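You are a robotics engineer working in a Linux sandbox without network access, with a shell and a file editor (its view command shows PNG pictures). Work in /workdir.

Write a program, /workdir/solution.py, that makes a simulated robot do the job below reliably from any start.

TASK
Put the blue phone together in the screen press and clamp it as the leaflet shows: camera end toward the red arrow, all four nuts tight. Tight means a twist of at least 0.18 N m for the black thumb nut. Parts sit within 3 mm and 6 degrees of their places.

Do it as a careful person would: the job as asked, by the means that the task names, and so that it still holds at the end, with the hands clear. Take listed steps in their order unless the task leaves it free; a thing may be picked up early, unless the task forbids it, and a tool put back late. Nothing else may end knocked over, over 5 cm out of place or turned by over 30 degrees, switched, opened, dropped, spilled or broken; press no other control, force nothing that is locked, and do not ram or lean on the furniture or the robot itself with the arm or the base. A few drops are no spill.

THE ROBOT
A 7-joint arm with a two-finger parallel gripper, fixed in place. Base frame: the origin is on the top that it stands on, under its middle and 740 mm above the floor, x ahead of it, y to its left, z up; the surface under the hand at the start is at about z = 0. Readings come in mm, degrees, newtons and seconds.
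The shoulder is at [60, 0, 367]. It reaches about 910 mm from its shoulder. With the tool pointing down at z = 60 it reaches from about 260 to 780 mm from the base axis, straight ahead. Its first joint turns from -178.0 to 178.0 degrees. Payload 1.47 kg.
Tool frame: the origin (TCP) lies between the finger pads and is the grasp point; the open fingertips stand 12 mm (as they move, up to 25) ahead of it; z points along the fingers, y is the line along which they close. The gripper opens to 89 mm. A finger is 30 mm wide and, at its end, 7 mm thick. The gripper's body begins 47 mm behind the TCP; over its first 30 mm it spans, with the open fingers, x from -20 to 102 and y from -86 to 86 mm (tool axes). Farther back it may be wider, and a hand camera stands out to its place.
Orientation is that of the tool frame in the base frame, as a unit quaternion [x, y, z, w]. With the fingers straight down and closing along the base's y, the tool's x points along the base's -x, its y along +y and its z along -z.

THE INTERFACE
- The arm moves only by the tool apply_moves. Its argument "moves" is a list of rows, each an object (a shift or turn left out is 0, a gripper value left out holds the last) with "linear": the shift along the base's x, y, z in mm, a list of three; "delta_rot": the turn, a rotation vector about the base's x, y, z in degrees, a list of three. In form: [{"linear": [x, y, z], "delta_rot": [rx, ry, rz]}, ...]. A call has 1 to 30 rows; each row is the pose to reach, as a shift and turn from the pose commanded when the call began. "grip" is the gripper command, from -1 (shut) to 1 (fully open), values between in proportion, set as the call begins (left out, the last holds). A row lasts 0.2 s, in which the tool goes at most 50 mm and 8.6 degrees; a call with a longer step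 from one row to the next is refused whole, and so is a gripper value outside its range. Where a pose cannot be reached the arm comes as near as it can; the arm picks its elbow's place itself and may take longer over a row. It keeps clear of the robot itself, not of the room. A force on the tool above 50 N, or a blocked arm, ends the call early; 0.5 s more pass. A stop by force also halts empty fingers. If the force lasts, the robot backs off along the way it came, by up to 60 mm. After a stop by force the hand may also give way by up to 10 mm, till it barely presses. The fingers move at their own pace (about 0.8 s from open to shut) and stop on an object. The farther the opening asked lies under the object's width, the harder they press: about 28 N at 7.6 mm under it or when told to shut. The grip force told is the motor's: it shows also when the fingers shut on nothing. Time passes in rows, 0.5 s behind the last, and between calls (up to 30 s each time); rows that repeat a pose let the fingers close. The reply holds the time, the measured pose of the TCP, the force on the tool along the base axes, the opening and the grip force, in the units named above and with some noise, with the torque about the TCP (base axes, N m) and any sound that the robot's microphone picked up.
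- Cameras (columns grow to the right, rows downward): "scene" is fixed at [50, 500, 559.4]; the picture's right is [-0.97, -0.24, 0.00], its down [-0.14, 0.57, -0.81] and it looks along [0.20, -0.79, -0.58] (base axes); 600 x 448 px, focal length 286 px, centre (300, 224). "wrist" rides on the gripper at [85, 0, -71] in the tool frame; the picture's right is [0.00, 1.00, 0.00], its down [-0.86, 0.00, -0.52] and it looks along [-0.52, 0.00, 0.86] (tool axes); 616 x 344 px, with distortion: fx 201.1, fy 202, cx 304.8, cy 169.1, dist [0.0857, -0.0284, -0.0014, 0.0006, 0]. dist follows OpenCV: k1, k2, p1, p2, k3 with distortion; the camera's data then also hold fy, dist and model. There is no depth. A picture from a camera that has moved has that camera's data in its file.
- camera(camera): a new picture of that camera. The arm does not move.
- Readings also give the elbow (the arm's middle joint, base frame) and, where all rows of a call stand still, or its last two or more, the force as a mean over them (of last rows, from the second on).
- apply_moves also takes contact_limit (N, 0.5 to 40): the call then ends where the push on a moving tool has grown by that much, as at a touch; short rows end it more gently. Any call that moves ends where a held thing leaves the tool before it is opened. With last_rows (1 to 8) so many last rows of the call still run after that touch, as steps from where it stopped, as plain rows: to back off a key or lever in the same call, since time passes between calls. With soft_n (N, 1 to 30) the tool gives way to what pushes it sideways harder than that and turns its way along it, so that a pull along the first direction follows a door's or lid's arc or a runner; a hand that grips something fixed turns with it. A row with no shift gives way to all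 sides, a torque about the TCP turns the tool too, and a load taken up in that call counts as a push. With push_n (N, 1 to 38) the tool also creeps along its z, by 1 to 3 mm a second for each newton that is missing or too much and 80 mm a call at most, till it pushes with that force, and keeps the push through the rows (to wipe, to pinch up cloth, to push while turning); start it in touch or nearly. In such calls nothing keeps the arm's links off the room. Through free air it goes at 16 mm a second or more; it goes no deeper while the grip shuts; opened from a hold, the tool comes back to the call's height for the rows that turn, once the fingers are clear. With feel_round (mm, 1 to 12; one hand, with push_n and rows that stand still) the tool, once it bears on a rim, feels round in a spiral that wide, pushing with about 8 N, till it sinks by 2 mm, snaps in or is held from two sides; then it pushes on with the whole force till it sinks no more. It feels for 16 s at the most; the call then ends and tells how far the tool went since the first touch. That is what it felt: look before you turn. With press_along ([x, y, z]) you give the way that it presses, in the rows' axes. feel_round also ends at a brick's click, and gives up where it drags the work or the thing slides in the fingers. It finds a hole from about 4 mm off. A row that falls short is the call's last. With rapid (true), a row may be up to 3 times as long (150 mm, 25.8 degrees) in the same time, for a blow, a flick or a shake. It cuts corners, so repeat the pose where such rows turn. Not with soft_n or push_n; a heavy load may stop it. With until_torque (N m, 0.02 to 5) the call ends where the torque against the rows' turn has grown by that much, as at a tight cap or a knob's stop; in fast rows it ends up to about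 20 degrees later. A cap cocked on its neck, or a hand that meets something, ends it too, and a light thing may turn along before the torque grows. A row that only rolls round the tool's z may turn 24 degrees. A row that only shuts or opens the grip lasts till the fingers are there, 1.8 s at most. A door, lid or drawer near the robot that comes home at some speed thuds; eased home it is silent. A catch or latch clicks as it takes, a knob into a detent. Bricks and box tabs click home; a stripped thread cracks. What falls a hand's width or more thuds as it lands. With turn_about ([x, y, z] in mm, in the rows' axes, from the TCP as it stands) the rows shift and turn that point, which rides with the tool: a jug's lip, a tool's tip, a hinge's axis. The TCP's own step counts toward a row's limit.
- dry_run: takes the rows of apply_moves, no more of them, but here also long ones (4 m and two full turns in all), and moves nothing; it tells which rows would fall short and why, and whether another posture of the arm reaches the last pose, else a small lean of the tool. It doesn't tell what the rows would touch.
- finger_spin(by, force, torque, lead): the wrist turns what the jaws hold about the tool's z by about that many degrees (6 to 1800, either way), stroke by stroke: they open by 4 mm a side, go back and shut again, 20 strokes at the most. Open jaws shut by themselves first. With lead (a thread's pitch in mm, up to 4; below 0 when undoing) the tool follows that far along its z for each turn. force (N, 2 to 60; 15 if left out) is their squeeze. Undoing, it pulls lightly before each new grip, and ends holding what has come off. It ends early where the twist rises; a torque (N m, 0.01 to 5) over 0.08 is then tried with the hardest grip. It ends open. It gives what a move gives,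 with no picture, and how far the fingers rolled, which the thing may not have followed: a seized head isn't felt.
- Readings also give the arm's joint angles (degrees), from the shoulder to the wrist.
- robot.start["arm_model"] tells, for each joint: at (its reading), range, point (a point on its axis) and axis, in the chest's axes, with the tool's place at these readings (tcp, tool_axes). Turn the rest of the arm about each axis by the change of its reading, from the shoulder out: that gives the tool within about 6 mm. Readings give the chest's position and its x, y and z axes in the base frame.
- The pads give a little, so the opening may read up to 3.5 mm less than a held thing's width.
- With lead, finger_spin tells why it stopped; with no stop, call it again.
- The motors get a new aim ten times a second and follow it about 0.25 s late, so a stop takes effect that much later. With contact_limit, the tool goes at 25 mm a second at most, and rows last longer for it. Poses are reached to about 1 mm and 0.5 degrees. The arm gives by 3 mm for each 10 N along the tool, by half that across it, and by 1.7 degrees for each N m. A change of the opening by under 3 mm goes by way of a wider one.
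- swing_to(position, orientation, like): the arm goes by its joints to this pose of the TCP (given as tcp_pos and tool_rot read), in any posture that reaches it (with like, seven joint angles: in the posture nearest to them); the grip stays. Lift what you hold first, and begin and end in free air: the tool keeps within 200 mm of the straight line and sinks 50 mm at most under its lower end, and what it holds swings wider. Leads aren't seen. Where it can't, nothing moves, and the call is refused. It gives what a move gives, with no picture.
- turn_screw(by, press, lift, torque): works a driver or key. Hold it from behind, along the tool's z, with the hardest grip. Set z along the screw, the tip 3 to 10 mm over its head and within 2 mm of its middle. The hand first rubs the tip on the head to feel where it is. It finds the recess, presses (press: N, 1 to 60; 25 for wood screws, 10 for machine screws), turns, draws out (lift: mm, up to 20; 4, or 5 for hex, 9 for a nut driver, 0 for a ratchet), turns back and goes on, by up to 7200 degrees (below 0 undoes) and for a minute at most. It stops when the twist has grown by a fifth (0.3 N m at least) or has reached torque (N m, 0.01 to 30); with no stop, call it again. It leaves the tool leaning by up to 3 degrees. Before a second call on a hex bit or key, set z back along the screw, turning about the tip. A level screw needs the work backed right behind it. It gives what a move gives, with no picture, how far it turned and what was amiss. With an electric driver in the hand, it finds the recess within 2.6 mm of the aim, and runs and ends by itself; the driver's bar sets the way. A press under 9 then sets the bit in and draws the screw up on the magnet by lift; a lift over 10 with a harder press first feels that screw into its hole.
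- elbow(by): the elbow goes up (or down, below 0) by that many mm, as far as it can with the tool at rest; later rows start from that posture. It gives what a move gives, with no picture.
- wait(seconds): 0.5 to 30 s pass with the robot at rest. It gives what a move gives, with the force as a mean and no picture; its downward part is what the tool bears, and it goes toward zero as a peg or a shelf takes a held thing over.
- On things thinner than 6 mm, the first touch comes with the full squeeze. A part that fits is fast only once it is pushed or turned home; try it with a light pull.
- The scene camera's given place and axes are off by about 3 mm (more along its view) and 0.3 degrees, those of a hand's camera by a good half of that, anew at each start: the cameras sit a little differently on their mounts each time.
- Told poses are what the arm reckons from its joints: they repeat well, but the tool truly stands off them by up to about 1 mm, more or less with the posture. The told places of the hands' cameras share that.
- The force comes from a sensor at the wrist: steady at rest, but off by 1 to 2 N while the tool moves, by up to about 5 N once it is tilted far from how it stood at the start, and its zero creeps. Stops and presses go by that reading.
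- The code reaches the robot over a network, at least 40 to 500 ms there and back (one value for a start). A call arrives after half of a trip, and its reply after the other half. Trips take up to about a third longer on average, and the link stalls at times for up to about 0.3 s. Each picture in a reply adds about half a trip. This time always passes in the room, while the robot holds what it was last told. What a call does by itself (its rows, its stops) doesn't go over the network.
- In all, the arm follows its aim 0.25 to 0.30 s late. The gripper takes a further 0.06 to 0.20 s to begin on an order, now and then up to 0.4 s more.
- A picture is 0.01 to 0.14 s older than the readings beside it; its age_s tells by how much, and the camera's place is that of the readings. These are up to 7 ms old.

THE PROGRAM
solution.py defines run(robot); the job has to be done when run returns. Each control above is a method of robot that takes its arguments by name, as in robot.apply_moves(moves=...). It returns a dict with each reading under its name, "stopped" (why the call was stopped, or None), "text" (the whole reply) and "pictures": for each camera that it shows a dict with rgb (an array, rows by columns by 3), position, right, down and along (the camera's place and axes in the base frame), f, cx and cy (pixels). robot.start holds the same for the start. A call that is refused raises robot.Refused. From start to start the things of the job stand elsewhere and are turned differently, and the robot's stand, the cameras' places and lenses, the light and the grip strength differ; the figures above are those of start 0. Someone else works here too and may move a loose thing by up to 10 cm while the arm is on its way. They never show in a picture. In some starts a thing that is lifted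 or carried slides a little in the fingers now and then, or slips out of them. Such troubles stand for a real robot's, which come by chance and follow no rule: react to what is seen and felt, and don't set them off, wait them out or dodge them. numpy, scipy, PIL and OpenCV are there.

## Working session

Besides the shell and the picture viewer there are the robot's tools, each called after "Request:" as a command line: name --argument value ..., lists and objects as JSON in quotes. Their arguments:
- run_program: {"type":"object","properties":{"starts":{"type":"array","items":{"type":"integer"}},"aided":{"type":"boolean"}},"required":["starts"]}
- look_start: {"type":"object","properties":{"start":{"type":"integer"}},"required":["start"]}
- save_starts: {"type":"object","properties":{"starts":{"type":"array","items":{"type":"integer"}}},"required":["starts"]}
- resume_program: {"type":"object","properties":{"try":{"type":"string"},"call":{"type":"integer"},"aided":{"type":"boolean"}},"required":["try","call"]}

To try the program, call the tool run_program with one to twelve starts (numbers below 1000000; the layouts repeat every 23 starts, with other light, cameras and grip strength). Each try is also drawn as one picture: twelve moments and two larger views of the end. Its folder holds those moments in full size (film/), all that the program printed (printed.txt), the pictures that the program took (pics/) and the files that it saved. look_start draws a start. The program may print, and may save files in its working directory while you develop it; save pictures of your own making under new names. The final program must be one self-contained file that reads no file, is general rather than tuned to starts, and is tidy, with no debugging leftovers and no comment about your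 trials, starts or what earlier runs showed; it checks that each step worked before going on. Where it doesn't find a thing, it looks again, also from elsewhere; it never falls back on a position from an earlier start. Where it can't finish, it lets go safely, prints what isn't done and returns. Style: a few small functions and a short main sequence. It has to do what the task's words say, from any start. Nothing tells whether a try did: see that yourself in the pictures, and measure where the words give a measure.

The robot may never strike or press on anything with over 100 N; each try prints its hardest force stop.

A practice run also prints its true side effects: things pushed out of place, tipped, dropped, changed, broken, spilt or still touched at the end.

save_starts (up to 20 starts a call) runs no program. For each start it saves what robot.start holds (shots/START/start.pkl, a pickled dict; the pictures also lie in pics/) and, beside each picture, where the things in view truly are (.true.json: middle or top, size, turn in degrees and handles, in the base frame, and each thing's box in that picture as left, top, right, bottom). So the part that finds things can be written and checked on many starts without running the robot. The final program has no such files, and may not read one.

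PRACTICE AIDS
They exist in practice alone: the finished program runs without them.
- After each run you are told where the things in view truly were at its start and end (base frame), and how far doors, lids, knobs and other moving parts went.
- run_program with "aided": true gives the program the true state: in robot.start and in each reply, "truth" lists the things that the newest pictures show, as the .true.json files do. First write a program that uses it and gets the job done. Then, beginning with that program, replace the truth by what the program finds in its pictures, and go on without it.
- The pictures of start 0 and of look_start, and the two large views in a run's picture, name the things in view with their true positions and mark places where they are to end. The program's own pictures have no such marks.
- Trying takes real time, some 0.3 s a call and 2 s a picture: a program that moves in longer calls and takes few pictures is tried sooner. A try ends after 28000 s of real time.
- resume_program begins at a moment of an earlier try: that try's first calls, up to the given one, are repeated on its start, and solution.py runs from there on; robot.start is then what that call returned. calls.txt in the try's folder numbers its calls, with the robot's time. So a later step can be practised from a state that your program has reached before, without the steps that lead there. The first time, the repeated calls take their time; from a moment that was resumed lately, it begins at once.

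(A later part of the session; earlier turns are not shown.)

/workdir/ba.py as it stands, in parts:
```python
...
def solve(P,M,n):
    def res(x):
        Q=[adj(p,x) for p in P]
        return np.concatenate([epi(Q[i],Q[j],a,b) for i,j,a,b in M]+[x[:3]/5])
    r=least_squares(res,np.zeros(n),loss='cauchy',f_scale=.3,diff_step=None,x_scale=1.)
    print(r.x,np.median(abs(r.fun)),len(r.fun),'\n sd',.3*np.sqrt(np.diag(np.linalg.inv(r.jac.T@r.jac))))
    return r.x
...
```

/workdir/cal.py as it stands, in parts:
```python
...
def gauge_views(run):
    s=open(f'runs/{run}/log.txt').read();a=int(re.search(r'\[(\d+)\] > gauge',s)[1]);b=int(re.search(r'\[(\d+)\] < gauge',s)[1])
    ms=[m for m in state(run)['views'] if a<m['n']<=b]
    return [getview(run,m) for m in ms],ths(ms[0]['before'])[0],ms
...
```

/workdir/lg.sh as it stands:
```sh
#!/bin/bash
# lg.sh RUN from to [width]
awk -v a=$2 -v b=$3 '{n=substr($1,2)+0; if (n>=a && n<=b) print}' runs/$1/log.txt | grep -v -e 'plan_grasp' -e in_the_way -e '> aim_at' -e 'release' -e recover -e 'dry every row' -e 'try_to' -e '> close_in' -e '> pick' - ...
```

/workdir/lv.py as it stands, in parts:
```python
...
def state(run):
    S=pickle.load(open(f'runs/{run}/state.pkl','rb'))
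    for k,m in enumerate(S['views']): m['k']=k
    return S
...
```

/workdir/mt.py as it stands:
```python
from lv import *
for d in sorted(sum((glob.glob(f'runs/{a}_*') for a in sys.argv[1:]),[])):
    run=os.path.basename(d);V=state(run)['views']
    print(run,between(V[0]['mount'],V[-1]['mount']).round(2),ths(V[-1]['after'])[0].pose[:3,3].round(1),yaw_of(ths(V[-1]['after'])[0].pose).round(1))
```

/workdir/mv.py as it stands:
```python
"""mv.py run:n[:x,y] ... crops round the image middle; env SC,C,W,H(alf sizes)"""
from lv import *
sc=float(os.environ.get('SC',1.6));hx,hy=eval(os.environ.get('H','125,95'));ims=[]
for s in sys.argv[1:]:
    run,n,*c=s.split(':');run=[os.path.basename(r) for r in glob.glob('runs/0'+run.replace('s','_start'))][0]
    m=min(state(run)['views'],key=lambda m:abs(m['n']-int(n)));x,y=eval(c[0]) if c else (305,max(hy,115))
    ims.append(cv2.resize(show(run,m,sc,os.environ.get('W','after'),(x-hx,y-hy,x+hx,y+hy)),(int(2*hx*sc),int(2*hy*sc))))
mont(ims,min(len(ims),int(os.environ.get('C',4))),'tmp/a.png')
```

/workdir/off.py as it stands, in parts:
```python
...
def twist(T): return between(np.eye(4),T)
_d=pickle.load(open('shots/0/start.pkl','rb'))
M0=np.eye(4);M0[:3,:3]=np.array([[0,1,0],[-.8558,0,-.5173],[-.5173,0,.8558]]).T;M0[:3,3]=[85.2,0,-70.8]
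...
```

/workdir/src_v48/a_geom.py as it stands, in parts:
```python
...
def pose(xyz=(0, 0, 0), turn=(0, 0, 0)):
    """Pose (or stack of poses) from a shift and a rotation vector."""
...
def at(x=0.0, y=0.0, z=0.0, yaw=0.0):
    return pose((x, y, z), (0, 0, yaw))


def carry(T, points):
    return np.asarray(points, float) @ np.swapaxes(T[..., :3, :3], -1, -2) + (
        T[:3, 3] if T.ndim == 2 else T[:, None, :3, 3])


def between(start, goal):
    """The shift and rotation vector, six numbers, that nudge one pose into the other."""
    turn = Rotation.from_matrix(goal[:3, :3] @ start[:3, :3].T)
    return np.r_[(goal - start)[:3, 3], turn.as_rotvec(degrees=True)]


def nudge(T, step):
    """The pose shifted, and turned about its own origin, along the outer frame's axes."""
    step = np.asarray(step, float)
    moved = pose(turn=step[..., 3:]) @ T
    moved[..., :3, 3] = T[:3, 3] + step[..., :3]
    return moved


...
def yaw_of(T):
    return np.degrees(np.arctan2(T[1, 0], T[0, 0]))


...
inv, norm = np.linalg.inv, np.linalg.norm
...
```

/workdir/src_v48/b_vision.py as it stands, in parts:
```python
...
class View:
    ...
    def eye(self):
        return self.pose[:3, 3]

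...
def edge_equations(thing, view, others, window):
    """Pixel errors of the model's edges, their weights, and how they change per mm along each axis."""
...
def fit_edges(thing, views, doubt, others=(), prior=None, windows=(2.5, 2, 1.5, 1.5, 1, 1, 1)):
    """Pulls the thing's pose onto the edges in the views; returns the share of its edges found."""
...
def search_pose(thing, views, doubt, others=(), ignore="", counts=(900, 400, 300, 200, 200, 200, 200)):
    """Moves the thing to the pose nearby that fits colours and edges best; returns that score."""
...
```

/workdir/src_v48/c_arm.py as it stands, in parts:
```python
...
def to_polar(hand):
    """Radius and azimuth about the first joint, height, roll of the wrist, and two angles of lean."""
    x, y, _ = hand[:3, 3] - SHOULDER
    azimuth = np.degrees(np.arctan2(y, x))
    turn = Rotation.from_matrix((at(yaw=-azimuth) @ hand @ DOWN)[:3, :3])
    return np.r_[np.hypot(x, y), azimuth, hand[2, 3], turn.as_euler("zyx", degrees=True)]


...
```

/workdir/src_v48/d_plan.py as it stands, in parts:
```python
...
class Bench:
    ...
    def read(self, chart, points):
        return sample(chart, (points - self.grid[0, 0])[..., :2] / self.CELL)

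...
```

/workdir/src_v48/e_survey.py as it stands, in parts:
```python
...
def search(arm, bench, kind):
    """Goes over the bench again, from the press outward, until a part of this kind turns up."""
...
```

```bash
cd /workdir && grep -E "^\[[0-9]+\] (<|!|> fill|> search)" runs/048_start338/log.txt | grep -v "leaflet\|push_level\|drag_\|in_the_way\|plan_grasp" | cut -c1-150 | head -60; ./lg.sh 048_start338 0 100 170 | grep -v look | sed -n 14,60p
```

```text
[24] < untwist None cpu 0.1
[32] < feel_height None cpu 0.1
[61] < gauge_press None cpu 2.6
[88] < untwist None cpu 0.1
[210] < survey None cpu 83.3
[210] > fill   {kind=corner block place=(59.0,27.4,12.0 y0.0 t0.0) holder=press} 
[215] < inspect [ block(453.7,231.5,0.0 y84.5 t0.0)s0.88] block(453.7,231.5,0.0 y84.5 t0.0)s0.88 cpu 3.3
[220] ! close_in Setback('the corner block has moved')
[224] < inspect [ block(303.9,96.5,0.0 y-56.2 t0.0)s0.77] block(303.9,96.5,0.0 y-56.2 t0.0)s0.77 cpu 3.7
[229] ! close_in Setback('the corner block has moved')
[233] < inspect [ block(368.4,-185.3,0.0 y46.9 t0.0)s0.92] block(368.4,-185.3,0.0 y46.9 t0.0)s0.92 cpu 2.3
[239] ! close_in Setback('the corner block has moved')
[243] < inspect [ block(380.1,95.7,0.0 y-117.6 t0.0)s0.90] block(380.2,95.7,0.0 y-117.7 t0.0)s0.90 cpu 3.4
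[249] ! close_in Setback('the corner block has moved')
[253] < inspect [ block(300.6,101.0,0.0 y-56.3 t0.0)s0.84] block(300.6,101.0,0.0 y-56.3 t0.0)s0.84 cpu 3.5
[258] < close_in {hand=(300.1,103.0,30.9 y-56.5 t180.0) width=28 opening=40 direct=True cost=4.12} block(301.2,101.3,0.2 y-56.5 t0.0)s0.84 cpu 0.8
[261] < pick None block(301.0,101.1,13.7 y-56.7 t0.2)s0.84 cpu 0.0
[266] < aim_at_seat (549.1,-175.3,42.9 y-45.4 t180.0) cpu 0.1
[269] < insert None cpu 0.3
[271] < release None cpu 0.0
[277] < misfit 1.50 block(550.7,-172.6,12.3 y-45.3 t0.0)s0.60 cpu 0.9
[281] < inspect [ block(552.4,-172.0,12.3 y-45.3 t0.0)s0.69] block(552.4,-172.0,12.3 y-45.3 t0.0)s0.69 cpu 0.7
[285] < close_in {hand=(553.7,-173.3,43.5 y-45.1 t180.0) width=28 opening=40 direct=True cost=0.01} block(552.3,-171.9,12.7 y-45.1 t0.0)s0.69 cpu 0.8
[289] < pick None block(552.2,-171.4,26.3 y-45.2 t0.2)s0.69 cpu 0.0
[294] < aim_at_seat (552.1,-178.4,42.8 y-45.4 t180.0) cpu 0.1
[297] < insert None cpu 0.3
[299] < release None cpu 0.0
[305] < misfit 1.26 block(549.6,-173.3,12.4 y-46.0 t0.0)s0.52 cpu 1.0
[308] < inspect [ block(549.3,-174.6,12.3 y-43.9 t0.0)s0.57] block(549.3,-174.6,12.3 y-43.9 t0.0)s0.57 cpu 0.6
[313] < close_in {hand=(551.1,-175.2,43.3 y-44.6 t180.0) width=28 opening=40 direct=True cost=0.01} block(549.7,-173.8,12.5 y-44.6 t0.0)s0.57 cpu 0.8
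[317] < pick None block(549.7,-174.0,26.8 y-44.4 t0.3)s0.57 cpu 0.0
[322] < aim_at_seat (552.3,-178.1,42.8 y-45.4 t180.0) cpu 0.1
[325] < insert None cpu 0.3
[327] < release None cpu 0.0
[333] < misfit 1.40 block(550.3,-172.8,12.2 y-45.4 t0.0)s0.56 cpu 0.8
[336] < inspect [ block(550.2,-173.2,12.2 y-46.4 t0.0)s0.52] block(550.2,-173.2,12.2 y-46.4 t0.0)s0.52 cpu 0.6
[341] < close_in {hand=(551.9,-174.2,42.8 y-45.8 t180.0) width=28 opening=40 direct=True cost=0.01} block(550.5,-172.7,12.0 y-45.8 t0.0)s0.52 cpu 0.9
[345] < pick None block(550.5,-172.8,26.2 y-45.5 t0.1)s0.52 cpu 0.0
[350] < aim_at_seat (552.2,-178.5,42.4 y-45.3 t180.0) cpu 0.1
[355] < aim_at_seat (552.4,-178.8,42.4 y-45.3 t180.0) cpu 0.1
[358] < insert None cpu 0.5
[360] < release None cpu 0.0
[366] < misfit 1.52 block(549.3,-172.6,12.1 y-45.6 t0.0)s0.62 cpu 1.0
[369] < inspect [ block(549.5,-173.0,11.9 y-46.5 t0.0)s0.58] block(549.5,-173.0,11.9 y-46.5 t0.0)s0.58 cpu 0.8
[374] < close_in {hand=(550.9,-174.2,42.8 y-45.8 t180.0) width=28 opening=40 direct=True cost=0.01} block(549.6,-172.7,12.1 y-45.8 t0.0)s0.58 cpu 1.0
[377] < pick None block(549.3,-172.9,25.7 y-45.9 t0.3)s0.58 cpu 0.0
[382] < aim_at_seat (552.0,-178.1,42.9 y-45.4 t180.0) cpu 0.1
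[385] < insert None cpu 0.4
[387] < release None cpu 0.0
[393] < misfit 1.76 block(550.0,-171.9,12.5 y-45.4 t0.0)s0.62 cpu 1.0
[397] < inspect [ block(551.2,-171.8,12.5 y-45.3 t0.0)s0.56] block(551.2,-171.8,12.5 y-45.3 t0.0)s0.56 cpu 0.7
[401] < close_in {hand=(552.2,-173.4,43.4 y-45.7 t180.0) width=28 opening=40 direct=True cost=0.01} block(550.8,-172.0,12.6 y-45.7 t0.0)s0.56 cpu 1.0
[404] < pick None block(551.1,-171.6,26.6 y-45.4 t0.3)s0.56 cpu 0.0
[409] < aim_at_seat (552.0,-178.2,43.2 y-45.4 t180.0) cpu 0.1
[412] < insert None cpu 0.4
[414] < release None cpu 0.0
[420] < misfit 1.44 block(550.0,-172.7,12.2 y-45.9 t0.0)s0.49 cpu 1.0
[424] < inspect [ block(549.1,-174.9,12.1 y-46.0 t0.0)s0.56] block(549.1,-174.9,12.1 y-46.0 t0.0)s0.56 cpu 0.7
[430] < close_in {hand=(552.5,-174.0,43.3 y-46.0 t180.0) width=28 opening=40 direct=True cost=0.02} block(551.1,-172.5,12.5 y-46.0 t0.0)s0.56 cpu 1.0
[433] < pick None block(551.4,-173.0,27.0 y-46.1 t0.1)s0.56 cpu 0.0
[21] > feel_height 
[21] > untwist 
[23] mv 7 {} 36.5 [417.6,-127.4,350.0] F [0.6,0.5,0.2] op 88.8 0.0 j57 16 -5 M 0.0 
[24] elbow 0 {'by': 200} 37.6 [417.8,-127.3,349.7] F [0.3,0.3,-0.3] op 88.8 0.3 j57 11 -1 M 0.0 
[24] < untwist None
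[25] mv 3 {'grip': -1.0} 39.6 [417.8,-127.2,349.7] F [0.1,0.4,-0.7] op 0.0 22.4 j57 11 -1 M 0.0 
[27] mv 9 {} 42.1 [485.8,-150.4,146.3] F [0.7,0.1,-0.2] op 0.0 21.9 j57 -16 38 M 0.0 
[28] mv 6 {'cl': 6} 46.9 [485.6,-150.9,43.5] F [0.3,0.2,-0.5] op 0.0 22.7 j57 -32 49 M -0.01 
[29] mv 24 {'cl': 2} 50.4 [485.7,-150.7,36.1] F [0.1,0.2,0.7] op 0.0 22.9 j57 -32 50 M 0.0 row 15: touch
[30] mv 1 {'cl': 6} 51.3 [485.6,-150.4,43.8] F [0.5,0.2,-0.5] op 0.0 22.6 j57 -31 49 M -0.01 
[31] mv 24 {'cl': 2} 54.9 [485.7,-150.8,36.0] F [0.6,0.5,0.1] op 0.0 23.1 j57 -32 49 M -0.01 row 15: touch
[32] mv 6 {} 56.7 [486.2,-150.7,146.2] F [0.8,0.4,-0.6] op 0.0 22.7 j57 -16 37 M -0.02 
[32] < feel_height None
[32] > gauge_press 
[34] mv 17 {} 61.0 [605.2,-115.8,93.5] F [0.7,0.4,-0.3] op 0.0 23.0 j57 -21 134 M 0.0 
[38] mv 8 {} 65.5 [434.1,-75.8,142.0] F [1.0,-0.4,-0.3] op 88.8 0.0 j57 -25 129 M -0.04 
[41] mv 8 {} 68.0 [500.9,-164.7,192.1] F [0.4,0.4,-0.5] op 88.8 0.0 j57 -24 96 M 0.0 
[44] mv 13 {} 71.5 [423.9,-30.0,93.0] F [0.8,0.4,-0.3] op 88.8 0.0 j57 -63 92 M -0.03 
[47] mv 10 {} 74.3 [502.6,-150.8,143.4] F [0.8,0.0,-0.6] op 88.8 0.0 j57 -25 12 M -0.02 
[50] mv 9 {} 77.1 [341.4,-145.9,191.3] F [0.8,0.2,-0.4] op 88.8 0.1 j57 51 -79 M -0.01 
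[51] elbow 0 {'by': 200} 78.1 [341.3,-145.8,191.1] F [0.4,0.5,-0.1] op 88.8 0.1 j57 46 -76 M -0.03 
[54] mv 8 {} 80.7 [444.0,-264.5,91.0] F [0.9,0.1,-0.4] op 88.8 0.1 j57 9 -81 M 0.0 
[57] mv 13 {} 84.2 [466.7,-133.9,142.3] F [1.1,0.6,-0.3] op 88.8 0.1 j57 3 -109 M 0.02 
[60] mv 7 {} 86.5 [547.9,-233.8,192.1] F [1.0,0.7,0.0] op 88.8 0.0 j57 -4 -111 M 0.01 
[61] < gauge_press None
[61] > survey 
[63] mv 29 {} 94.3 [-42.4,-179.2,171.0] F [0.9,0.7,-0.6] op 88.8 0.1 j57 14 -113 M -0.04 
[66] mv 27 {} 102.8 [265.6,45.7,192.1] F [0.3,0.4,-0.3] op 88.8 0.1 j57 60 56 M 0.0 
[67] elbow 0 {'by': 200} 103.7 [265.7,45.5,192.2] F [0.5,0.6,-0.2] op 88.8 0.1 j57 60 56 M -0.01 
[69] dry would fall short: row 3,4,5,6,7 (row 3: the arm would meet the robot's body; short by 28.0 mm and 14.0 degrees; another posture of the arm reaches the last pose)
[70] dry would fall short: row 3,4,5,6,7 (row 3: the arm would meet the robot's body; short by 27.0 mm and 13.0 degrees; another posture of the arm reaches the last pose)
[71] dry would fall short: row 3,4,5,6,7 (row 3: the arm would meet the robot's body; short by 27.0 mm and 14.0 degrees; another posture of the arm reaches the last pose)
[72] dry would fall short: row 4,5,6,7 (row 4: the arm would meet the robot's body; short by 15.0 mm and 7.0 degrees; another posture of the arm reaches the last pose)
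[73] dry would fall short: row 4,5,6,7 (row 4: the arm would meet the robot's body; short by 15.0 mm and 7.0 degrees; another posture of the arm reaches the last pose)
[74] dry would fall short: row 5,6,7 (row 5: the arm would meet the robot's body; short by 19.0 mm and 8.0 degrees; another posture of the arm reaches the last pose)
[76] mv 29 {} 114.1 [293.6,93.2,190.4] F [0.6,0.3,-0.5] op 88.8 0.1 j57 70 -119 M -0.02 
[77] elbow 0 {'by': 200} 115.0 [293.5,93.2,190.3] F [0.4,0.1,-0.2] op 88.8 0.1 j57 70 -119 M -0.02 
[79] dry would fall short: row 5,6,7 (row 5: the arm would meet the robot's body; short by 16.0 mm and 13.0 degrees; another posture of the arm reaches the last pose)
[80] dry would fall short: row 6,7 (row 6: the arm would meet the robot's body; short by 4.0 mm and 0.0 degrees; another posture of the arm reaches the last pose)
[81] dry would fall short: row 6,7 (row 6: the arm would meet the robot's body; short by 8.0 mm and 0.0 degrees; another posture of the arm reaches the last pose)
[83] mv 13 {} 122.2 [330.4,171.2,194.1] F [0.0,0.2,-0.2] op 88.8 0.0 j57 84 -55 M -0.01 
[84] elbow 0 {'by': 200} 123.1 [330.4,171.1,194.1] F [0.1,0.5,-0.3] op 88.8 0.1 j57 84 -55 M -0.01 
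[85] > untwist 
[87] mv 8 {} 129.2 [381.3,202.3,350.3] F [0.8,-0.1,-0.3] op 88.8 0.1 j57 63 -28 M -0.01 
[88] elbow 0 {'by': 200} 130.2 [380.9,202.5,349.8] F [0.9,0.2,0.3] op 88.8 0.1 j57 58 -24 M 0.0 
[88] < untwist None
[90] mv 10 {} 133.2 [448.6,248.0,188.9] F [0.4,0.3,-0.4] op 88.8 0.1 j57 91 -59 M 0.0 
```

```bash
cd /workdir && python3 mt.py 048; cat cal.py; cat lv.py | head -60; python3 mv.py 48s338:36 48s338:39 48s338:48 48s338:55 48s338:220 48s338:229
```

```text
048_start315 [-0.72  1.19 -2.61  0.14  0.37 -0.03] [ 490.6 -149.5   -0. ] -44.7
048_start330 [-1.69 -1.13  0.01 -0.1   0.14 -0.1 ] [420.5 -82.    0. ] -45.1
048_start331 [-0.08  1.31 -3.7   0.03 -0.11 -0.22] [ 190.1 -405.1   -0. ] -89.9
048_start332 [-1.53  0.12 -0.19 -0.14  0.14 -0.09] [420.6 -81.4   0. ] -45.0
048_start333 [ 0.5  -0.12  0.65 -0.1  -0.02  0.14] [ 241.  -356.7    0. ] -90.0
048_start334 [-0.96  1.13  2.08 -0.06  0.08 -0.02] [ 456.1 -117.2    0. ] -45.1
048_start335 [ 0.28  0.09  0.13 -0.12 -0.03  0.09] [ 420.8 -152.2   -0. ] -45.1
048_start336 [ 1.58  0.72 -0.79 -0.02 -0.13  0.02] [421.2 -81.4  -0. ] -45.1
048_start337 [ 2.01  1.05 -1.36  0.   -0.02 -0.07] [456.2 241.   -0. ] 0.1
048_start338 [ 1.23  0.26 -0.2  -0.05  0.44  0.3 ] [ 489.4 -153.7    0. ] -45.4
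048_start339 [ 2.06 -0.08 -1.39 -0.12  0.13  0.03] [ 190.1 -404.7   -0. ] -90.0
048_start340 [ 0.12 -1.72  1.64  0.07  0.1  -0.12] [ 456.4 -117.1    0. ] -45.0
from lv import *
import re
def gauge_views(run):
    s=open(f'runs/{run}/log.txt').read();a=int(re.search(r'\[(\d+)\] > gauge',s)[1]);b=int(re.search(r'\[(\d+)\] < gauge',s)[1])
    ms=[m for m in state(run)['views'] if a<m['n']<=b]
    return [getview(run,m) for m in ms],ths(ms[0]['before'])[0],ms
if __name__=='__main__':
    run=sys.argv[1]
    for k in range(4):
        views,press,ms=gauge_views(run);m0=views[0].mount
        search_pose(press, views, np.array([5, 5, 0.01, 0.01, 0.01, 4]));p1=press.pose[:2,3].round(1)
        m=calibrate(press,views)
        print(len(views),p1,between(m0,m).round(2),press.pose[:2,3].round(1),yaw_of(press.pose).round(1),fit_edges(copy(press),views,[.01]*6,windows=(1,)))
    for v in views: v.mount=state(run)['views'][-1]['mount']
    P=ths(state(run)['views'][-1]['after'])[0]
    mont([overlay(v,[P],sc=2)[:440,300:900] for v in views],3,'tmp/a.png')
"""lv.py RUN n1 n2 ... : overlays of logged views (after-state). options via env SC (scale), CROP=x,y,z,size"""
from off import *
import sys
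ALLK={k.name:k for k in (*PARTS,PRESS,PROP,WALL,STAND)}
@cache
def state(run):
    S=pickle.load(open(f'runs/{run}/state.pkl','rb'))
    for k,m in enumerate(S['views']): m['k']=k
    return S
def getview(run,m):
    f=sorted(glob.glob(f'runs/{run}/pics/*_wrist.png'),key=lambda f:int(os.path.basename(f).split('_')[0]))[m['k']-len(state(run)['views'])]
    return View(loadpic(f),m['hand'],m['mount'],m['op'])
def ths(snap): return [Thing(ALLK[n],p,s,pl) for n,p,s,pl in snap]
def show(run,m,sc=2,which='after',box=None):
    v=getview(run,m);T=ths(m[which]);P=[t for t in T if t.kind in PARTS or t.kind is PRESS]
    im=overlay(v,P,sc=sc,others=[t for t in T if t.kind is not PLATE])
    for t in P:
        u=v.project(t.pose[:3,3])*sc
        if abs(u).max()<5000: cv2.putText(im,'%s %d'%(t.kind.name.split()[-1][:3],t.sureness*100),(int(u[0])+12,int(u[1])-12),0,.45,(255,0,255),1)
    if box: im=im[int(box[1]*sc):int(box[3]*sc),int(box[0]*sc):int(box[2]*sc)].copy()
    cv2.putText(im,f'{run} {m["n"]}',(3,14),0,.5,(0,255,255),1)
    return im
def chart(run):
    S=state(run);im=cv2.cvtColor(cv2.resize(255-S['clutter'],None,fx=2,fy=2),8)
    for t in ths(S['views'][-1]['after']):
        for p in carry(t.pose,t.kind.shape.rim): cv2.circle(im,tuple(((p-S['grid0'])[:2]/2).astype(int).tolist()),0,(0,0,255) if t.sureness<.6 else (0,160,0))
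    return im[::-1]
if __name__=='__main__':
    run=sys.argv[1];S=state(run);sc=float(os.environ.get('SC',1.5));box=os.environ.get('BOX');box=box and eval(box)
    ims=[show(run,min(S['views'],key=lambda m:abs(m['n']-int(n))),sc,os.environ.get('W','before'),box) for n in sys.argv[2:]]
    mont(ims,min(len(ims),int(os.environ.get('C',2))),'tmp/a.png')
class FakeArm:
    def __init__(s,m): s.hand=s.aim=m['hand'];s.mount=m['mount'];s.opening=m['op'];s.load=None;s.hold=m['hold']
def restore(run,n=None,which='after'):
    S=state(run);m=S['views'][-1] if n is None else min(S['views'],key=lambda m:abs(m['n']-n));T=ths(m[which])
    b=Bench(T[0],[t for t in T if t.kind is PROP]);b.things=[t for t in T if t.kind in PARTS];b.press.placed=True
    if 'heights' in S: b.bare=S['bare'];b.heights=S['heights'].astype('f4')
    else:
        vs,k=survey_views(run);now=b.things;b.things=[t for t in ths([x for x in S['views'] if x['n']<=k][-1]['after']) if t.kind in PARTS];b.map_clutter(vs);b.things=now
    a=FakeArm(m)
    if m['load']: a.load=min((t for t in b.things if t.kind.name==m['load']),key=lambda t:norm((t.pose-a.hand)[:3,3]))
    return a,b,m
def survey_views(run):
    import re
    s=open(f'runs/{run}/log.txt').read();a=int(re.search(r'\[(\d+)\] > survey',s)[1]);b=int(re.search(r'\[(\d+)\] < survey',s)[1])
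    return [getview(run,m) for m in state(run)['views'] if a<m['n']<=b],b
```

View /workdir/tmp/a.png

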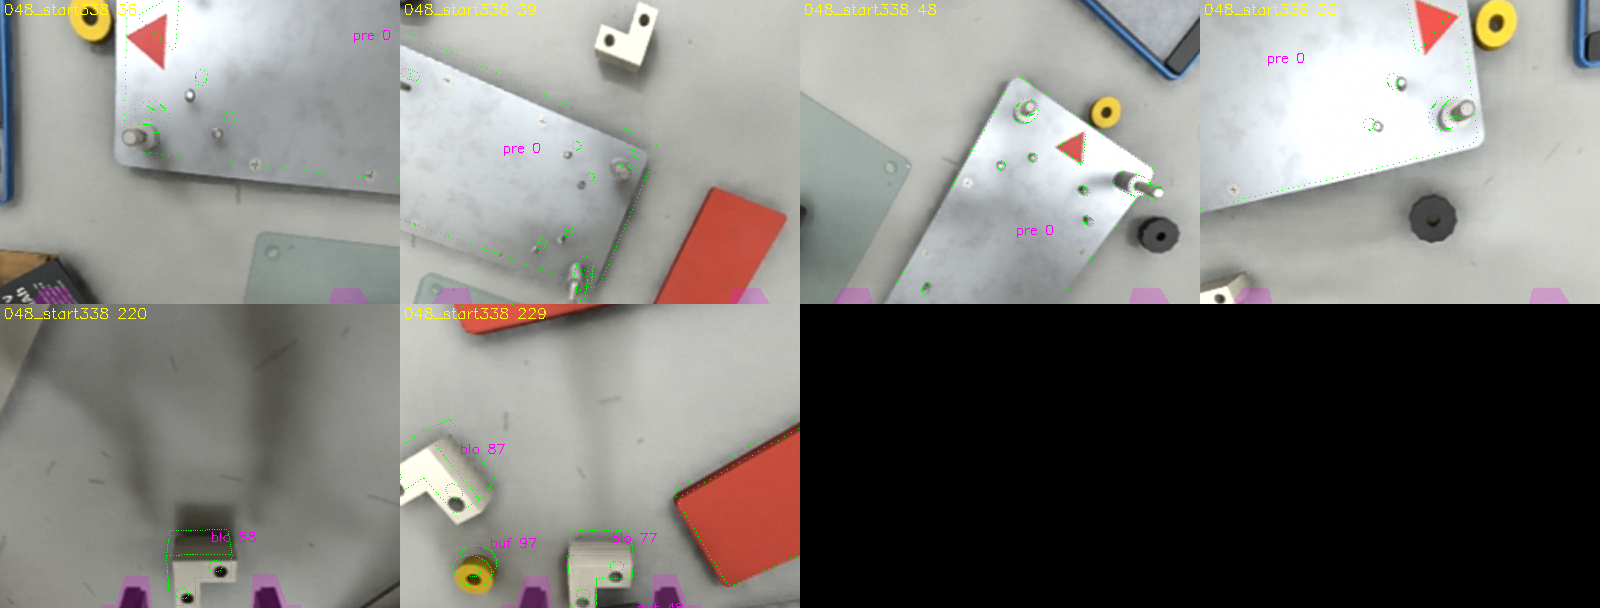

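```bash
cd /workdir && for d in runs/*; do s=${d##*start}; [ $((s%23)) = 16 ] && echo $d $(tail -2 $d/printed.txt | cut -c1-100); done; ls shots | tr '\n' ' '; python3 - <<'E'
import pickle,numpy as np,glob
np.set_printoptions(precision=2,suppress=True,linewidth=200)
for s in range(23):
    try: d=pickle.load(open(f'shots/{s}/start.pkl','rb'))
    except: continue
    print(s,d['tcp_pos'],d['chest position'],np.array(d['chest axes'])[2],d['joint angles'])
E
```

```text
runs/023_start16 The phone is assembled and clamped. calls 780 pics 142 cpu 356 wall 4094
runs/042_start246 The phone is assembled and clamped. calls 1366 pics 156 cpu 251 wall 2519
runs/045_start315 Stopped: no way to take the touch screen. Not done: fit a touch screen, fit a press pad, fit a press calls 1187 pics 199 cpu 353 wall 2431
runs/047_start315 mount [-0.91 0.49 -3.77 0.01 0.52 0.02] [ 491.3 -149.09 -0. ] calls 76 pics 18 cpu 6 wall 80
runs/048_start315 Stopped: the fingers missed the thumb nut. Not done: fit a thumb nut, try a nut for tightness, try a calls 1610 pics 227 cpu 338 wall 2633
runs/048_start338 Stopped: the corner block has moved. Not done: fit a corner block, fit a corner block, fit a corner calls 694 pics 130 cpu 176 wall 1314
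0 1 10 11 12 13 14 15 16 17 18 19 2 20 21 22 23 24 25 26 27 3 4 46 47 5 6 7 8 9 0 [405.6, -254.5, 293.4] [-0.1, -0.1, 367.0] [0. 0. 1.] [-41.9, -5.5, 5.4, 128.8, 0.6, 56.7, 143.1]
1 [292.9, -237.5, 349.6] [0.1, -0.1, 366.9] [0. 0. 1.] [-51.6, -27.9, 5.1, 139.4, 2.6, 68.5, 132.0]
2 [45.4, -419.5, 358.4] [-0.1, 0.1, 367.0] [0. 0. 1.] [-96.4, -10.6, 4.1, 123.1, 0.8, 67.5, 87.2]
3 [459.3, 272.5, 282.4] [0.0, -0.1, 366.9] [0. 0. 1.] [13.1, 5.7, 21.7, 118.3, -2.5, 56.4, -143.9]
4 [445.8, 294.2, 327.4] [-0.1, 0.1, 367.0] [0. 0. 1.] [29.4, 3.1, 8.1, 113.3, -0.5, 63.7, -142.4]
5 [240.6, -268.0, 327.8] [-0.0, 0.1, 366.8] [0. 0. 1.] [-62.6, -29.2, 5.8, 143.9, 3.2, 65.2, 121.1]
6 [352.0, -168.7, 312.5] [-0.0, -0.0, 367.0] [0. 0. 1.] [-56.7, -27.6, 24.1, 143.3, 12.3, 62.8, 139.3]
7 [334.8, -263.3, 339.7] [0.1, -0.1, 367.0] [0. 0. 1.] [-49.5, -17.6, 5.2, 132.8, 1.7, 64.8, 134.6]
8 [431.9, -166.6, 360.6] [-0.1, 0.0, 367.0] [0. 0. 1.] [-52.1, -14.6, 25.5, 125.0, 6.7, 68.3, 150.1]
9 [287.9, -331.7, 358.0] [0.0, 0.0, 367.0] [0. 0. 1.] [-61.8, -14.1, 5.7, 126.4, 1.5, 67.6, 123.1]
10 [325.8, -304.3, 272.5] [-0.0, 0.1, 366.9] [0. 0. 1.] [-54.1, -8.7, 5.1, 135.9, 1.0, 52.6, 130.4]
11 [213.2, -302.1, 286.9] [-0.1, 0.0, 367.0] [0. 0. 1.] [-67.4, -23.0, 4.1, 146.3, 1.9, 56.7, 115.1]
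12 [354.8, -273.7, 293.1] [0.1, -0.0, 367.0] [0. 0. 1.] [-49.9, -10.5, 6.8, 134.0, 1.4, 56.6, 135.9]
13 [267.7, -258.0, 276.9] [-0.0, -0.0, 367.1] [0. 0. 1.] [-55.6, -23.8, 4.3, 148.7, 2.1, 55.1, 127.1]
14 [461.3, -33.6, 279.3] [0.1, 0.0, 366.9] [0. 0. 1.] [76.9, -39.0, -72.6, 132.7, -40.6, 67.2, -152.7]
15 [341.0, 249.0, 268.0] [0.1, -0.0, 366.9] [0. 0. 1.] [41.2, -13.7, 0.4, 141.6, 0.1, 52.1, -138.5]
16 [486.7, -219.8, 294.8] [0.0, 0.0, 367.0] [0. 0. 1.] [-32.4, 3.8, 5.3, 117.9, -0.4, 58.2, 153.1]
17 [305.3, -199.9, 347.9] [-0.0, 0.1, 367.0] [0. 0. 1.] [-51.8, -31.9, 10.7, 142.2, 6.0, 69.3, 135.4]
18 [458.1, 66.5, 305.3] [0.0, 0.2, 367.0] [0. 0. 1.] [88.2, -36.7, -68.4, 130.3, -36.4, 69.5, -141.0]
19 [480.3, 233.6, 262.0] [-0.1, 0.2, 366.9] [0. 0. 1.] [6.3, 6.9, 23.4, 120.6, -3.4, 53.1, -148.4]
20 [181.0, -473.9, 275.4] [-0.1, -0.0, 366.8] [0. 0. 1.] [-72.0, 6.8, -3.9, 117.5, 0.6, 55.7, 103.9]
21 [455.9, -82.1, 324.5] [0.1, 0.1, 367.1] [0. 0. 1.] [-100.3, -53.9, 67.9, 126.3, 48.8, 84.0, 128.3]
22 [453.9, -89.0, 282.8] [0.0, 0.1, 367.0] [0. 0. 1.] [-101.9, -54.7, 72.9, 130.3, 52.6, 79.1, 126.1]
```

```bash
cd /workdir && python3 - <<'E'
import pickle,numpy as np
for s in (0,16):
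    d=pickle.load(open(f'shots/{s}/start.pkl','rb'));print(d['arm_model'])
E
grep -n "def edge_equations" -A52 src/b_vision.py; sed -n 32,64p src/a_geom.py
```

```text
{'at': [-41.94, -5.5, 5.43, 128.77, 0.62, 56.7, 143.12], 'range': [[-175.0, 175.0], [-116.0, 118.0], [-175.0, 175.0], [-3.0, 181.0], [-175.0, 175.0], [-95.0, 178.0], [-175.0, 175.0]], 'point': [[60.0, 0.0, 0.0], [60.0, 0.0, 0.0], [39.1, 18.8, 291.7], [81.1, -12.3, 296.7], [344.7, -209.0, 173.5], [344.7, -209.0, 173.5], [405.5, -254.6, 76.5]], 'axis': [[0.0, 0.0, 1.0], [0.6683, 0.7439, 0.0], [-0.0713, 0.0641, 0.9954], [0.5953, 0.8034, -0.0091], [0.6686, -0.5016, -0.5489], [0.6001, 0.7999, 0.0], [0.0, -0.0001, -1.0]], 'slides': [False, False, False, False, False, False, False], 'tcp': [405.5, -254.6, -73.3], 'tool_axes': [[-1.0, 0.0, 0.0], [0.0, 1.0, -0.0001], [0.0, -0.0001, -1.0]]}
{'at': [-32.45, 3.85, 5.29, 117.93, -0.42, 58.23, 153.1], 'range': [[-175.0, 175.0], [-116.0, 118.0], [-175.0, 175.0], [-3.0, 181.0], [-175.0, 175.0], [-95.0, 178.0], [-175.0, 175.0]], 'point': [[60.0, 0.0, 0.0], [60.0, 0.0, 0.0], [76.6, -10.5, 292.4], [123.2, -34.4, 288.9], [418.9, -185.4, 174.5], [418.9, -185.4, 174.5], [486.7, -219.8, 77.5]], 'axis': [[0.0, 0.0, 1.0], [0.5365, 0.8439, 0.0], [0.0566, -0.036, 0.9978], [0.4566, 0.8897, 0.0062], [0.7579, -0.3853, -0.5264], [0.4531, 0.8914, 0.0], [0.0002, -0.0001, -1.0]], 'slides': [False, False, False, False, False, False, False], 'tcp': [486.7, -219.9, -72.3], 'tool_axes': [[-1.0, 0.0008, -0.0002], [0.0008, 1.0, -0.0001], [0.0002, -0.0001, -1.0]]}
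167:def edge_equations(thing, view, others, window):
168-    """Pixel errors of the model's edges, their weights, and how they change per mm along each axis."""
169-    points, along = seen_edges(thing, view, others)
170-    points = carry(thing.pose, points)
171-    if not len(points):
172-        return points, np.zeros(0), np.zeros(0), points
173-    found, normal, weight = view.find_edges(points, along @ thing.pose[:3, :3].T, window)
174-    pixels = view.project(points)
175-    slope = np.array([((view.project(points + axis) - pixels) * normal).sum(1) for axis in np.eye(3) / 10]).T
176-    error = ((found - pixels) * normal).sum(1)
177-    return points, error, weight / (1 + (error / (0.4 * window)) ** 2), 10 * slope
178-
179-
180-def fit_edges(thing, views, doubt, others=(), prior=None, windows=(2.5, 2, 1.5, 1.5, 1, 1, 1)):
181-    """Pulls the thing's pose onto the edges in the views; returns the share of its edges found."""
182-    prior, stiffness = thing.pose if prior is None else prior, 1 / np.square(doubt)
183-    for window in windows:
184-        equations = [edge_equations(thing, view, others, window) for view in views]
185-        points, error, weight, slope = map(np.concatenate, zip(*equations))
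186-        J = np.c_[slope, np.radians(np.cross(points - thing.pose[:3, 3], slope))]
187-        off = between(prior, thing.pose)
188-        step = np.linalg.solve(J.T * weight @ J + np.diag(stiffness), J.T @ (weight * error) - stiffness * off)
189-        thing.pose = nudge(thing.pose, step)
190-    return ramp(weight, 0.05, 0.45).sum() / max(len(weight), 30)
191-
192-
193-def colour_probes(thing, view, others):
194-    """For each colour of the thing, the points to test in this view and their weights."""
195-    shape, eye = thing.kind.shape, thing.local(view.eye)
196-    as_a_whole = thing.tumbled and shape.small
197-    for colour, (points, sign) in ({shape.tint: shape.silhouette(eye)} if as_a_whole else shape.spots).items():
198-        keep = view.shows(carry(thing.pose, points), others)
199-        for s in shape.solids:
200-            if s.colour == colour:
201-                keep &= ~s.hides(2 * points - eye, eye) | (s.outline_distance(points) < 0) | as_a_whole
202-        for other in others:
203-            if (thing.kind, colour, other.kind) == (BATTERY, "dark", BODY):     # the rim of its bay is dark too
204-                keep &= (sign > 0) | (other.distance(carry(thing.pose, points)) > 8)
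205-        if (sign[keep] > 0).sum() > 10:
206-            yield colour, points[keep], balanced(sign[keep])
207-
208-
209-def likeness(thing, views, others=()):
210-    """From 0 to 1: how well the colours of the thing show where its pose says they should."""
211-    scores = {}
212-    for view in views:
213-        for colour, points, weights in colour_probes(thing, view, others):
214-            score = sample(view.maps[colour], view.project(points, thing.pose)) @ weights
215-            scores.setdefault(colour, []).append(score)
216-    means = [max(np.mean(s), 0.2 if colour == "pale" else 0.03) for colour, s in scores.items()]
217-    return float(np.exp(np.mean(np.log(means)))) if means else 0.0
218-
219-
def carry(T, points):
    return np.asarray(points, float) @ np.swapaxes(T[..., :3, :3], -1, -2) + (
        T[:3, 3] if T.ndim == 2 else T[:, None, :3, 3])


def between(start, goal):
    """The shift and rotation vector, six numbers, that nudge one pose into the other."""
    turn = Rotation.from_matrix(goal[:3, :3] @ start[:3, :3].T)
    return np.r_[(goal - start)[:3, 3], turn.as_rotvec(degrees=True)]


def nudge(T, step):
    """The pose shifted, and turned about its own origin, along the outer frame's axes."""
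    step = np.asarray(step, float)
    moved = pose(turn=step[..., 3:]) @ T
    moved[..., :3, 3] = T[:3, 3] + step[..., :3]
    return moved


def unlike(poses, other):
    """How much poses differ, counting a degree like a millimetre."""
    return norm((poses - other)[..., :3, :] * [40, 40, 40, 1], axis=(-2, -1))


def yaw_of(T):
    return np.degrees(np.arctan2(T[1, 0], T[0, 0]))


def tilt_of(T):
    return np.degrees(np.arccos(T[..., 2, 2].clip(-1, 1)))


inv, norm = np.linalg.inv, np.linalg.norm
```

```bash
cd /workdir && cat > kin.py <<'E'
from cal import *
from scipy.optimize import least_squares
M=pickle.load(open('shots/0/start.pkl','rb'))['arm_model']
P0=np.array(M['point'])+[0,0,367];A0=np.array(M['axis']);T0=np.eye(4);T0[:3,:3]=np.array(M['tool_axes']).T;T0[:3,3]=np.array(M['tcp'])+[0,0,367]
def chain(q):
    T=np.eye(4);ps,as_=[],[]
    for p,a,d in zip(P0,A0,np.subtract(q,M['at'])):
        ps.append(carry(T,p));as_.append(T[:3,:3]@a);T=T@pose(p,a*d)@pose(-p)
    return np.array(ps),np.array(as_),T@T0
def joints_of(run):
    f=f'tmp/j_{run}.pkl'
    if os.path.exists(f): return pickle.load(open(f,'rb'))
    last=None;R={}
    for l in open(f'runs/{run}/log.txt'):
        m=re.search(r'j57 (\S+) (\S+) M \S+ el (\S+)',l)
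        if m: last=[float(x) for x in m.groups()]
        m=re.match(r'\[(\d+)\] +look',l)
        if m: R[int(m[1])]=last
    out={}
    for m in state(run)['views']:
        j5,j7,el=R[m['n']];j5+=.5*np.sign(j5);j7+=.5*np.sign(j7)
        def res(q):
            p,a,T=chain(q);return np.r_[between(T,m['hand'])*[1,1,1,5,5,5],q[4]-j5,q[6]-j7,(p[3,2]-el)*2]
        az=to_polar(m['hand'])[1]
        best=None
        for q0 in ([az,25,0,130,j5,25,j7],[az,25,0,150,j5,-15,j7],[az-60,25,60,130,j5,25,j7],[az+60,25,-60,130,j5,25,j7],[az+170,-40,-150,110,j5,-30,j7]):
            r=least_squares(res,q0,max_nfev=25)
            if best is None or r.cost<best.cost: best=r
            if r.cost<1: break
        out[m['n']]=(best.x,best.cost)
    pickle.dump(out,open(f,'wb'));return out
if __name__=='__main__':
    from multiprocessing import Pool
    runs=[os.path.basename(d) for d in sorted(glob.glob('runs/04[458]_*'))]
    for run,J in zip(runs,Pool(os.cpu_count()).map(joints_of,runs)): print(run,sum(c>2 for q,c in J.values()),end='; ')
E
nproc; time OMP_NUM_THREADS=1 python3 kin.py
```

```text
2
044_start300 0; 044_start301 0; 044_start302 0; 044_start303 0; 044_start304 0; 044_start305 0; 044_start306 0; 044_start307 0; 044_start308 0; 044_start309 0; 044_start310 0; 044_start311 0; 045_start312 0; 045_start313 0; 045_start314 0; 045_start315 0; 045_start316 0; 045_start317 0; 045_start318 0; 045_start319 0; 045_start320 0; 045_start321 0; 045_start322 0; 045_start325 0; 048_start315 0; 048_start330 0; 048_start331 0; 048_start332 0; 048_start333 0; 048_start334 0; 048_start335 0; 048_start336 0; 048_start337 0; 048_start338 0; 048_start339 0; 048_start340 0; 
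real	0m46.262s
user	1m24.524s
sys	0m0.139s
```

```bash
cd /workdir && cat > kc.py <<'E'
from kin import *
def herr(run):
    m=re.search(r'height error (\S+)',open(f'runs/{run}/printed.txt').read());return float(m[1]) if m else 0
def prep(run,views,ms):
    J=joints_of(run)
    for v,m in zip(views,ms):
        v.told=at(z=herr(run))@m['hand'];v.q=J[m['n']][0];v.p,v.a,_=chain(v.q);v.hand=v.told
        v.play=np.c_[np.radians(np.cross(v.a,v.told[:3,3]-v.p)),v.a]
def calib2(press,views,sj=0.2,windows=(8,6,6,5,4,4,3,3,2,2,1.5,1.5,1,1)):
    stiffness, moved = 1 / np.square([50, 50, 0.01, 0.02, 0.02, 20, 2, 2, 3, 0.2, 0.2, 0.2, 1e-3,*[sj]*5,1e-3]), np.zeros(19)
    for window in windows:
        normal, pull = np.diag(stiffness), -stiffness * moved
        for view in views:
            points, error, weight, slope = edge_equations(press, view, (), window)
            levers = [np.radians(np.cross(points - origin, slope)) for origin in (press.pose[:3, 3], view.eye, view.told[:3,3])]
            J = np.c_[slope, levers[0], -slope @ view.hand[:3, :3], -levers[1] @ view.hand[:3, :3], -np.c_[slope,levers[2]]@view.play.T]
            normal, pull = normal + J.T * weight @ J, pull + J.T @ (weight * error)
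        step = np.linalg.solve(normal, pull)
        moved += step
        press.pose = nudge(press.pose, step[:6])
        for view in views:
            view.mount = nudge(view.mount, step[6:12]);view.hand=nudge(view.told,moved[12:]@view.play)
    return moved,np.sqrt(np.diag(inv(normal)))
if __name__=='__main__':
  np.set_printoptions(precision=2,suppress=True,linewidth=200)
  for run in sys.argv[1:]:
    for sj in (1e-3,0.3):
        views,press,ms=gauge_views(run);prep(run,views,ms)
        search_pose(press, views, np.array([5, 5, 0.01, 0.01, 0.01, 4]))
        mv,sd=calib2(press,views,sj)
        print(run,'mount',mv[6:12],'dq',mv[13:18],press.pose[:2,3],'%.1f'%yaw_of(press.pose),'fit',np.array([fit_edges(copy(press),[v],[.01]*6,windows=(1,)) for v in views]))
    print('   sd',sd[6:18])
E
python3 kc.py 048_start338 048_start315 045_start315 048_start333 048_start337 048_start330 048_start331
```

```text
048_start338 mount [ 4.47  0.04  0.04 -0.08  0.21 -0.06] dq [-0. -0. -0.  0.  0.] [ 490.97 -152.42] -45.1 fit [0.79 0.74 0.65 0.85 0.81 0.79 0.83 0.83 0.84]
048_start338 mount [ 3.    0.12  2.76 -0.01  0.33 -0.12] dq [-0.53  0.12  0.04  0.08  0.12] [ 491.96 -153.78] -44.9 fit [0.21 0.25 0.38 0.39 0.8  0.79 0.83 0.84 0.85]
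   sd [0.15 0.19 0.19 0.04 0.04 0.04 0.   0.03 0.04 0.03 0.03 0.02]
048_start315 mount [-0.31  1.16 -4.22  0.12  0.36 -0.02] dq [-0. -0. -0.  0.  0.] [ 490.58 -149.49] -44.7 fit [0.82 0.81 0.65 0.88 0.74 0.54 0.7  0.81 0.85]
048_start315 mount [-0.08  1.07 -2.32  0.02  0.26  0.12] dq [-0.26 -0.39  0.01  0.01 -0.02] [ 490.67 -153.67] -45.3 fit [0.82 0.82 0.67 0.87 0.8  0.84 0.83 0.85 0.86]
   sd [0.11 0.13 0.19 0.03 0.03 0.03 0.   0.04 0.03 0.03 0.03 0.02]
045_start315 mount [-1.34  0.66 -4.5   0.14  0.59 -0.12] dq [-0. -0. -0.  0.  0.] [ 490.91 -149.32] -44.6 fit [0.68 0.78 0.66 0.7  0.77 0.76 0.62 0.73 0.8 ]
045_start315 mount [-0.55  0.7  -1.77  0.03  0.33  0.04] dq [-0.3  -0.29 -0.04  0.05  0.03] [ 491.7  -152.98] -45.1 fit [0.85 0.78 0.69 0.89 0.82 0.84 0.83 0.86 0.87]
   sd [0.11 0.15 0.15 0.03 0.03 0.03 0.   0.03 0.03 0.03 0.02 0.01]
048_start333 mount [ 0.26 -0.16  1.56 -0.11 -0.01  0.14] dq [ 0. -0.  0.  0.  0.] [ 240.96 -356.69] -90.0 fit [0.75 0.64 0.65 0.81 0.76 0.8  0.69 0.78 0.82]
048_start333 mount [ 0.22 -0.39  0.7  -0.06 -0.05 -0.04] dq [ 0.03 -0.04  0.17  0.13 -0.02] [ 240.18 -354.88] -90.0 fit [0.78 0.7  0.66 0.84 0.78 0.85 0.8  0.83 0.82]
   sd [0.11 0.14 0.14 0.03 0.03 0.03 0.   0.03 0.03 0.03 0.02 0.01]
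048_start337 mount [ 1.79  1.08 -0.44  0.01 -0.02 -0.07] dq [ 0. -0.  0.  0.  0.] [456.2  241.02] 0.1 fit [0.7  0.7  0.7  0.6  0.72 0.63 0.81 0.81 0.78]
048_start337 mount [ 1.85  1.13 -1.34  0.   -0.09 -0.07] dq [ 0.06 -0.22  0.06  0.05  0.04] [455.92 238.78] -0.2 fit [0.77 0.7  0.68 0.81 0.77 0.8  0.82 0.82 0.78]
   sd [0.1  0.16 0.17 0.03 0.03 0.03 0.   0.03 0.03 0.03 0.02 0.01]
048_start330 mount [-1.7  -1.13  0.05 -0.1   0.14 -0.1 ] dq [-0.  0. -0. -0. -0.] [420.54 -81.97] -45.1 fit [0.76 0.8  0.66 0.79 0.8  0.87 0.8  0.87 0.84]
048_start330 mount [-1.48 -0.87  0.17 -0.06  0.13 -0.06] dq [-0.05  0.04  0.06 -0.04 -0.07] [420.68 -81.8 ] -45.1 fit [0.77 0.79 0.67 0.86 0.8  0.87 0.8  0.86 0.84]
   sd [0.12 0.12 0.22 0.03 0.03 0.03 0.   0.04 0.03 0.02 0.02 0.01]
048_start331 mount [-0.11  1.31 -3.56  0.03 -0.11 -0.22] dq [-0. -0. -0.  0.  0.] [ 190.08 -405.08] -89.9 fit [0.73 0.62 0.57 0.84 0.77 0.78 0.76 0.79 0.8 ]
048_start331 mount [-0.07  1.26 -3.49 -0.01 -0.12 -0.17] dq [ 0.02 -0.03 -0.05 -0.03  0.01] [ 189.91 -405.49] -90.0 fit [0.75 0.62 0.57 0.84 0.77 0.77 0.78 0.79 0.8 ]
   sd [0.11 0.16 0.15 0.03 0.03 0.04 0.   0.03 0.03 0.03 0.03 0.01]
```

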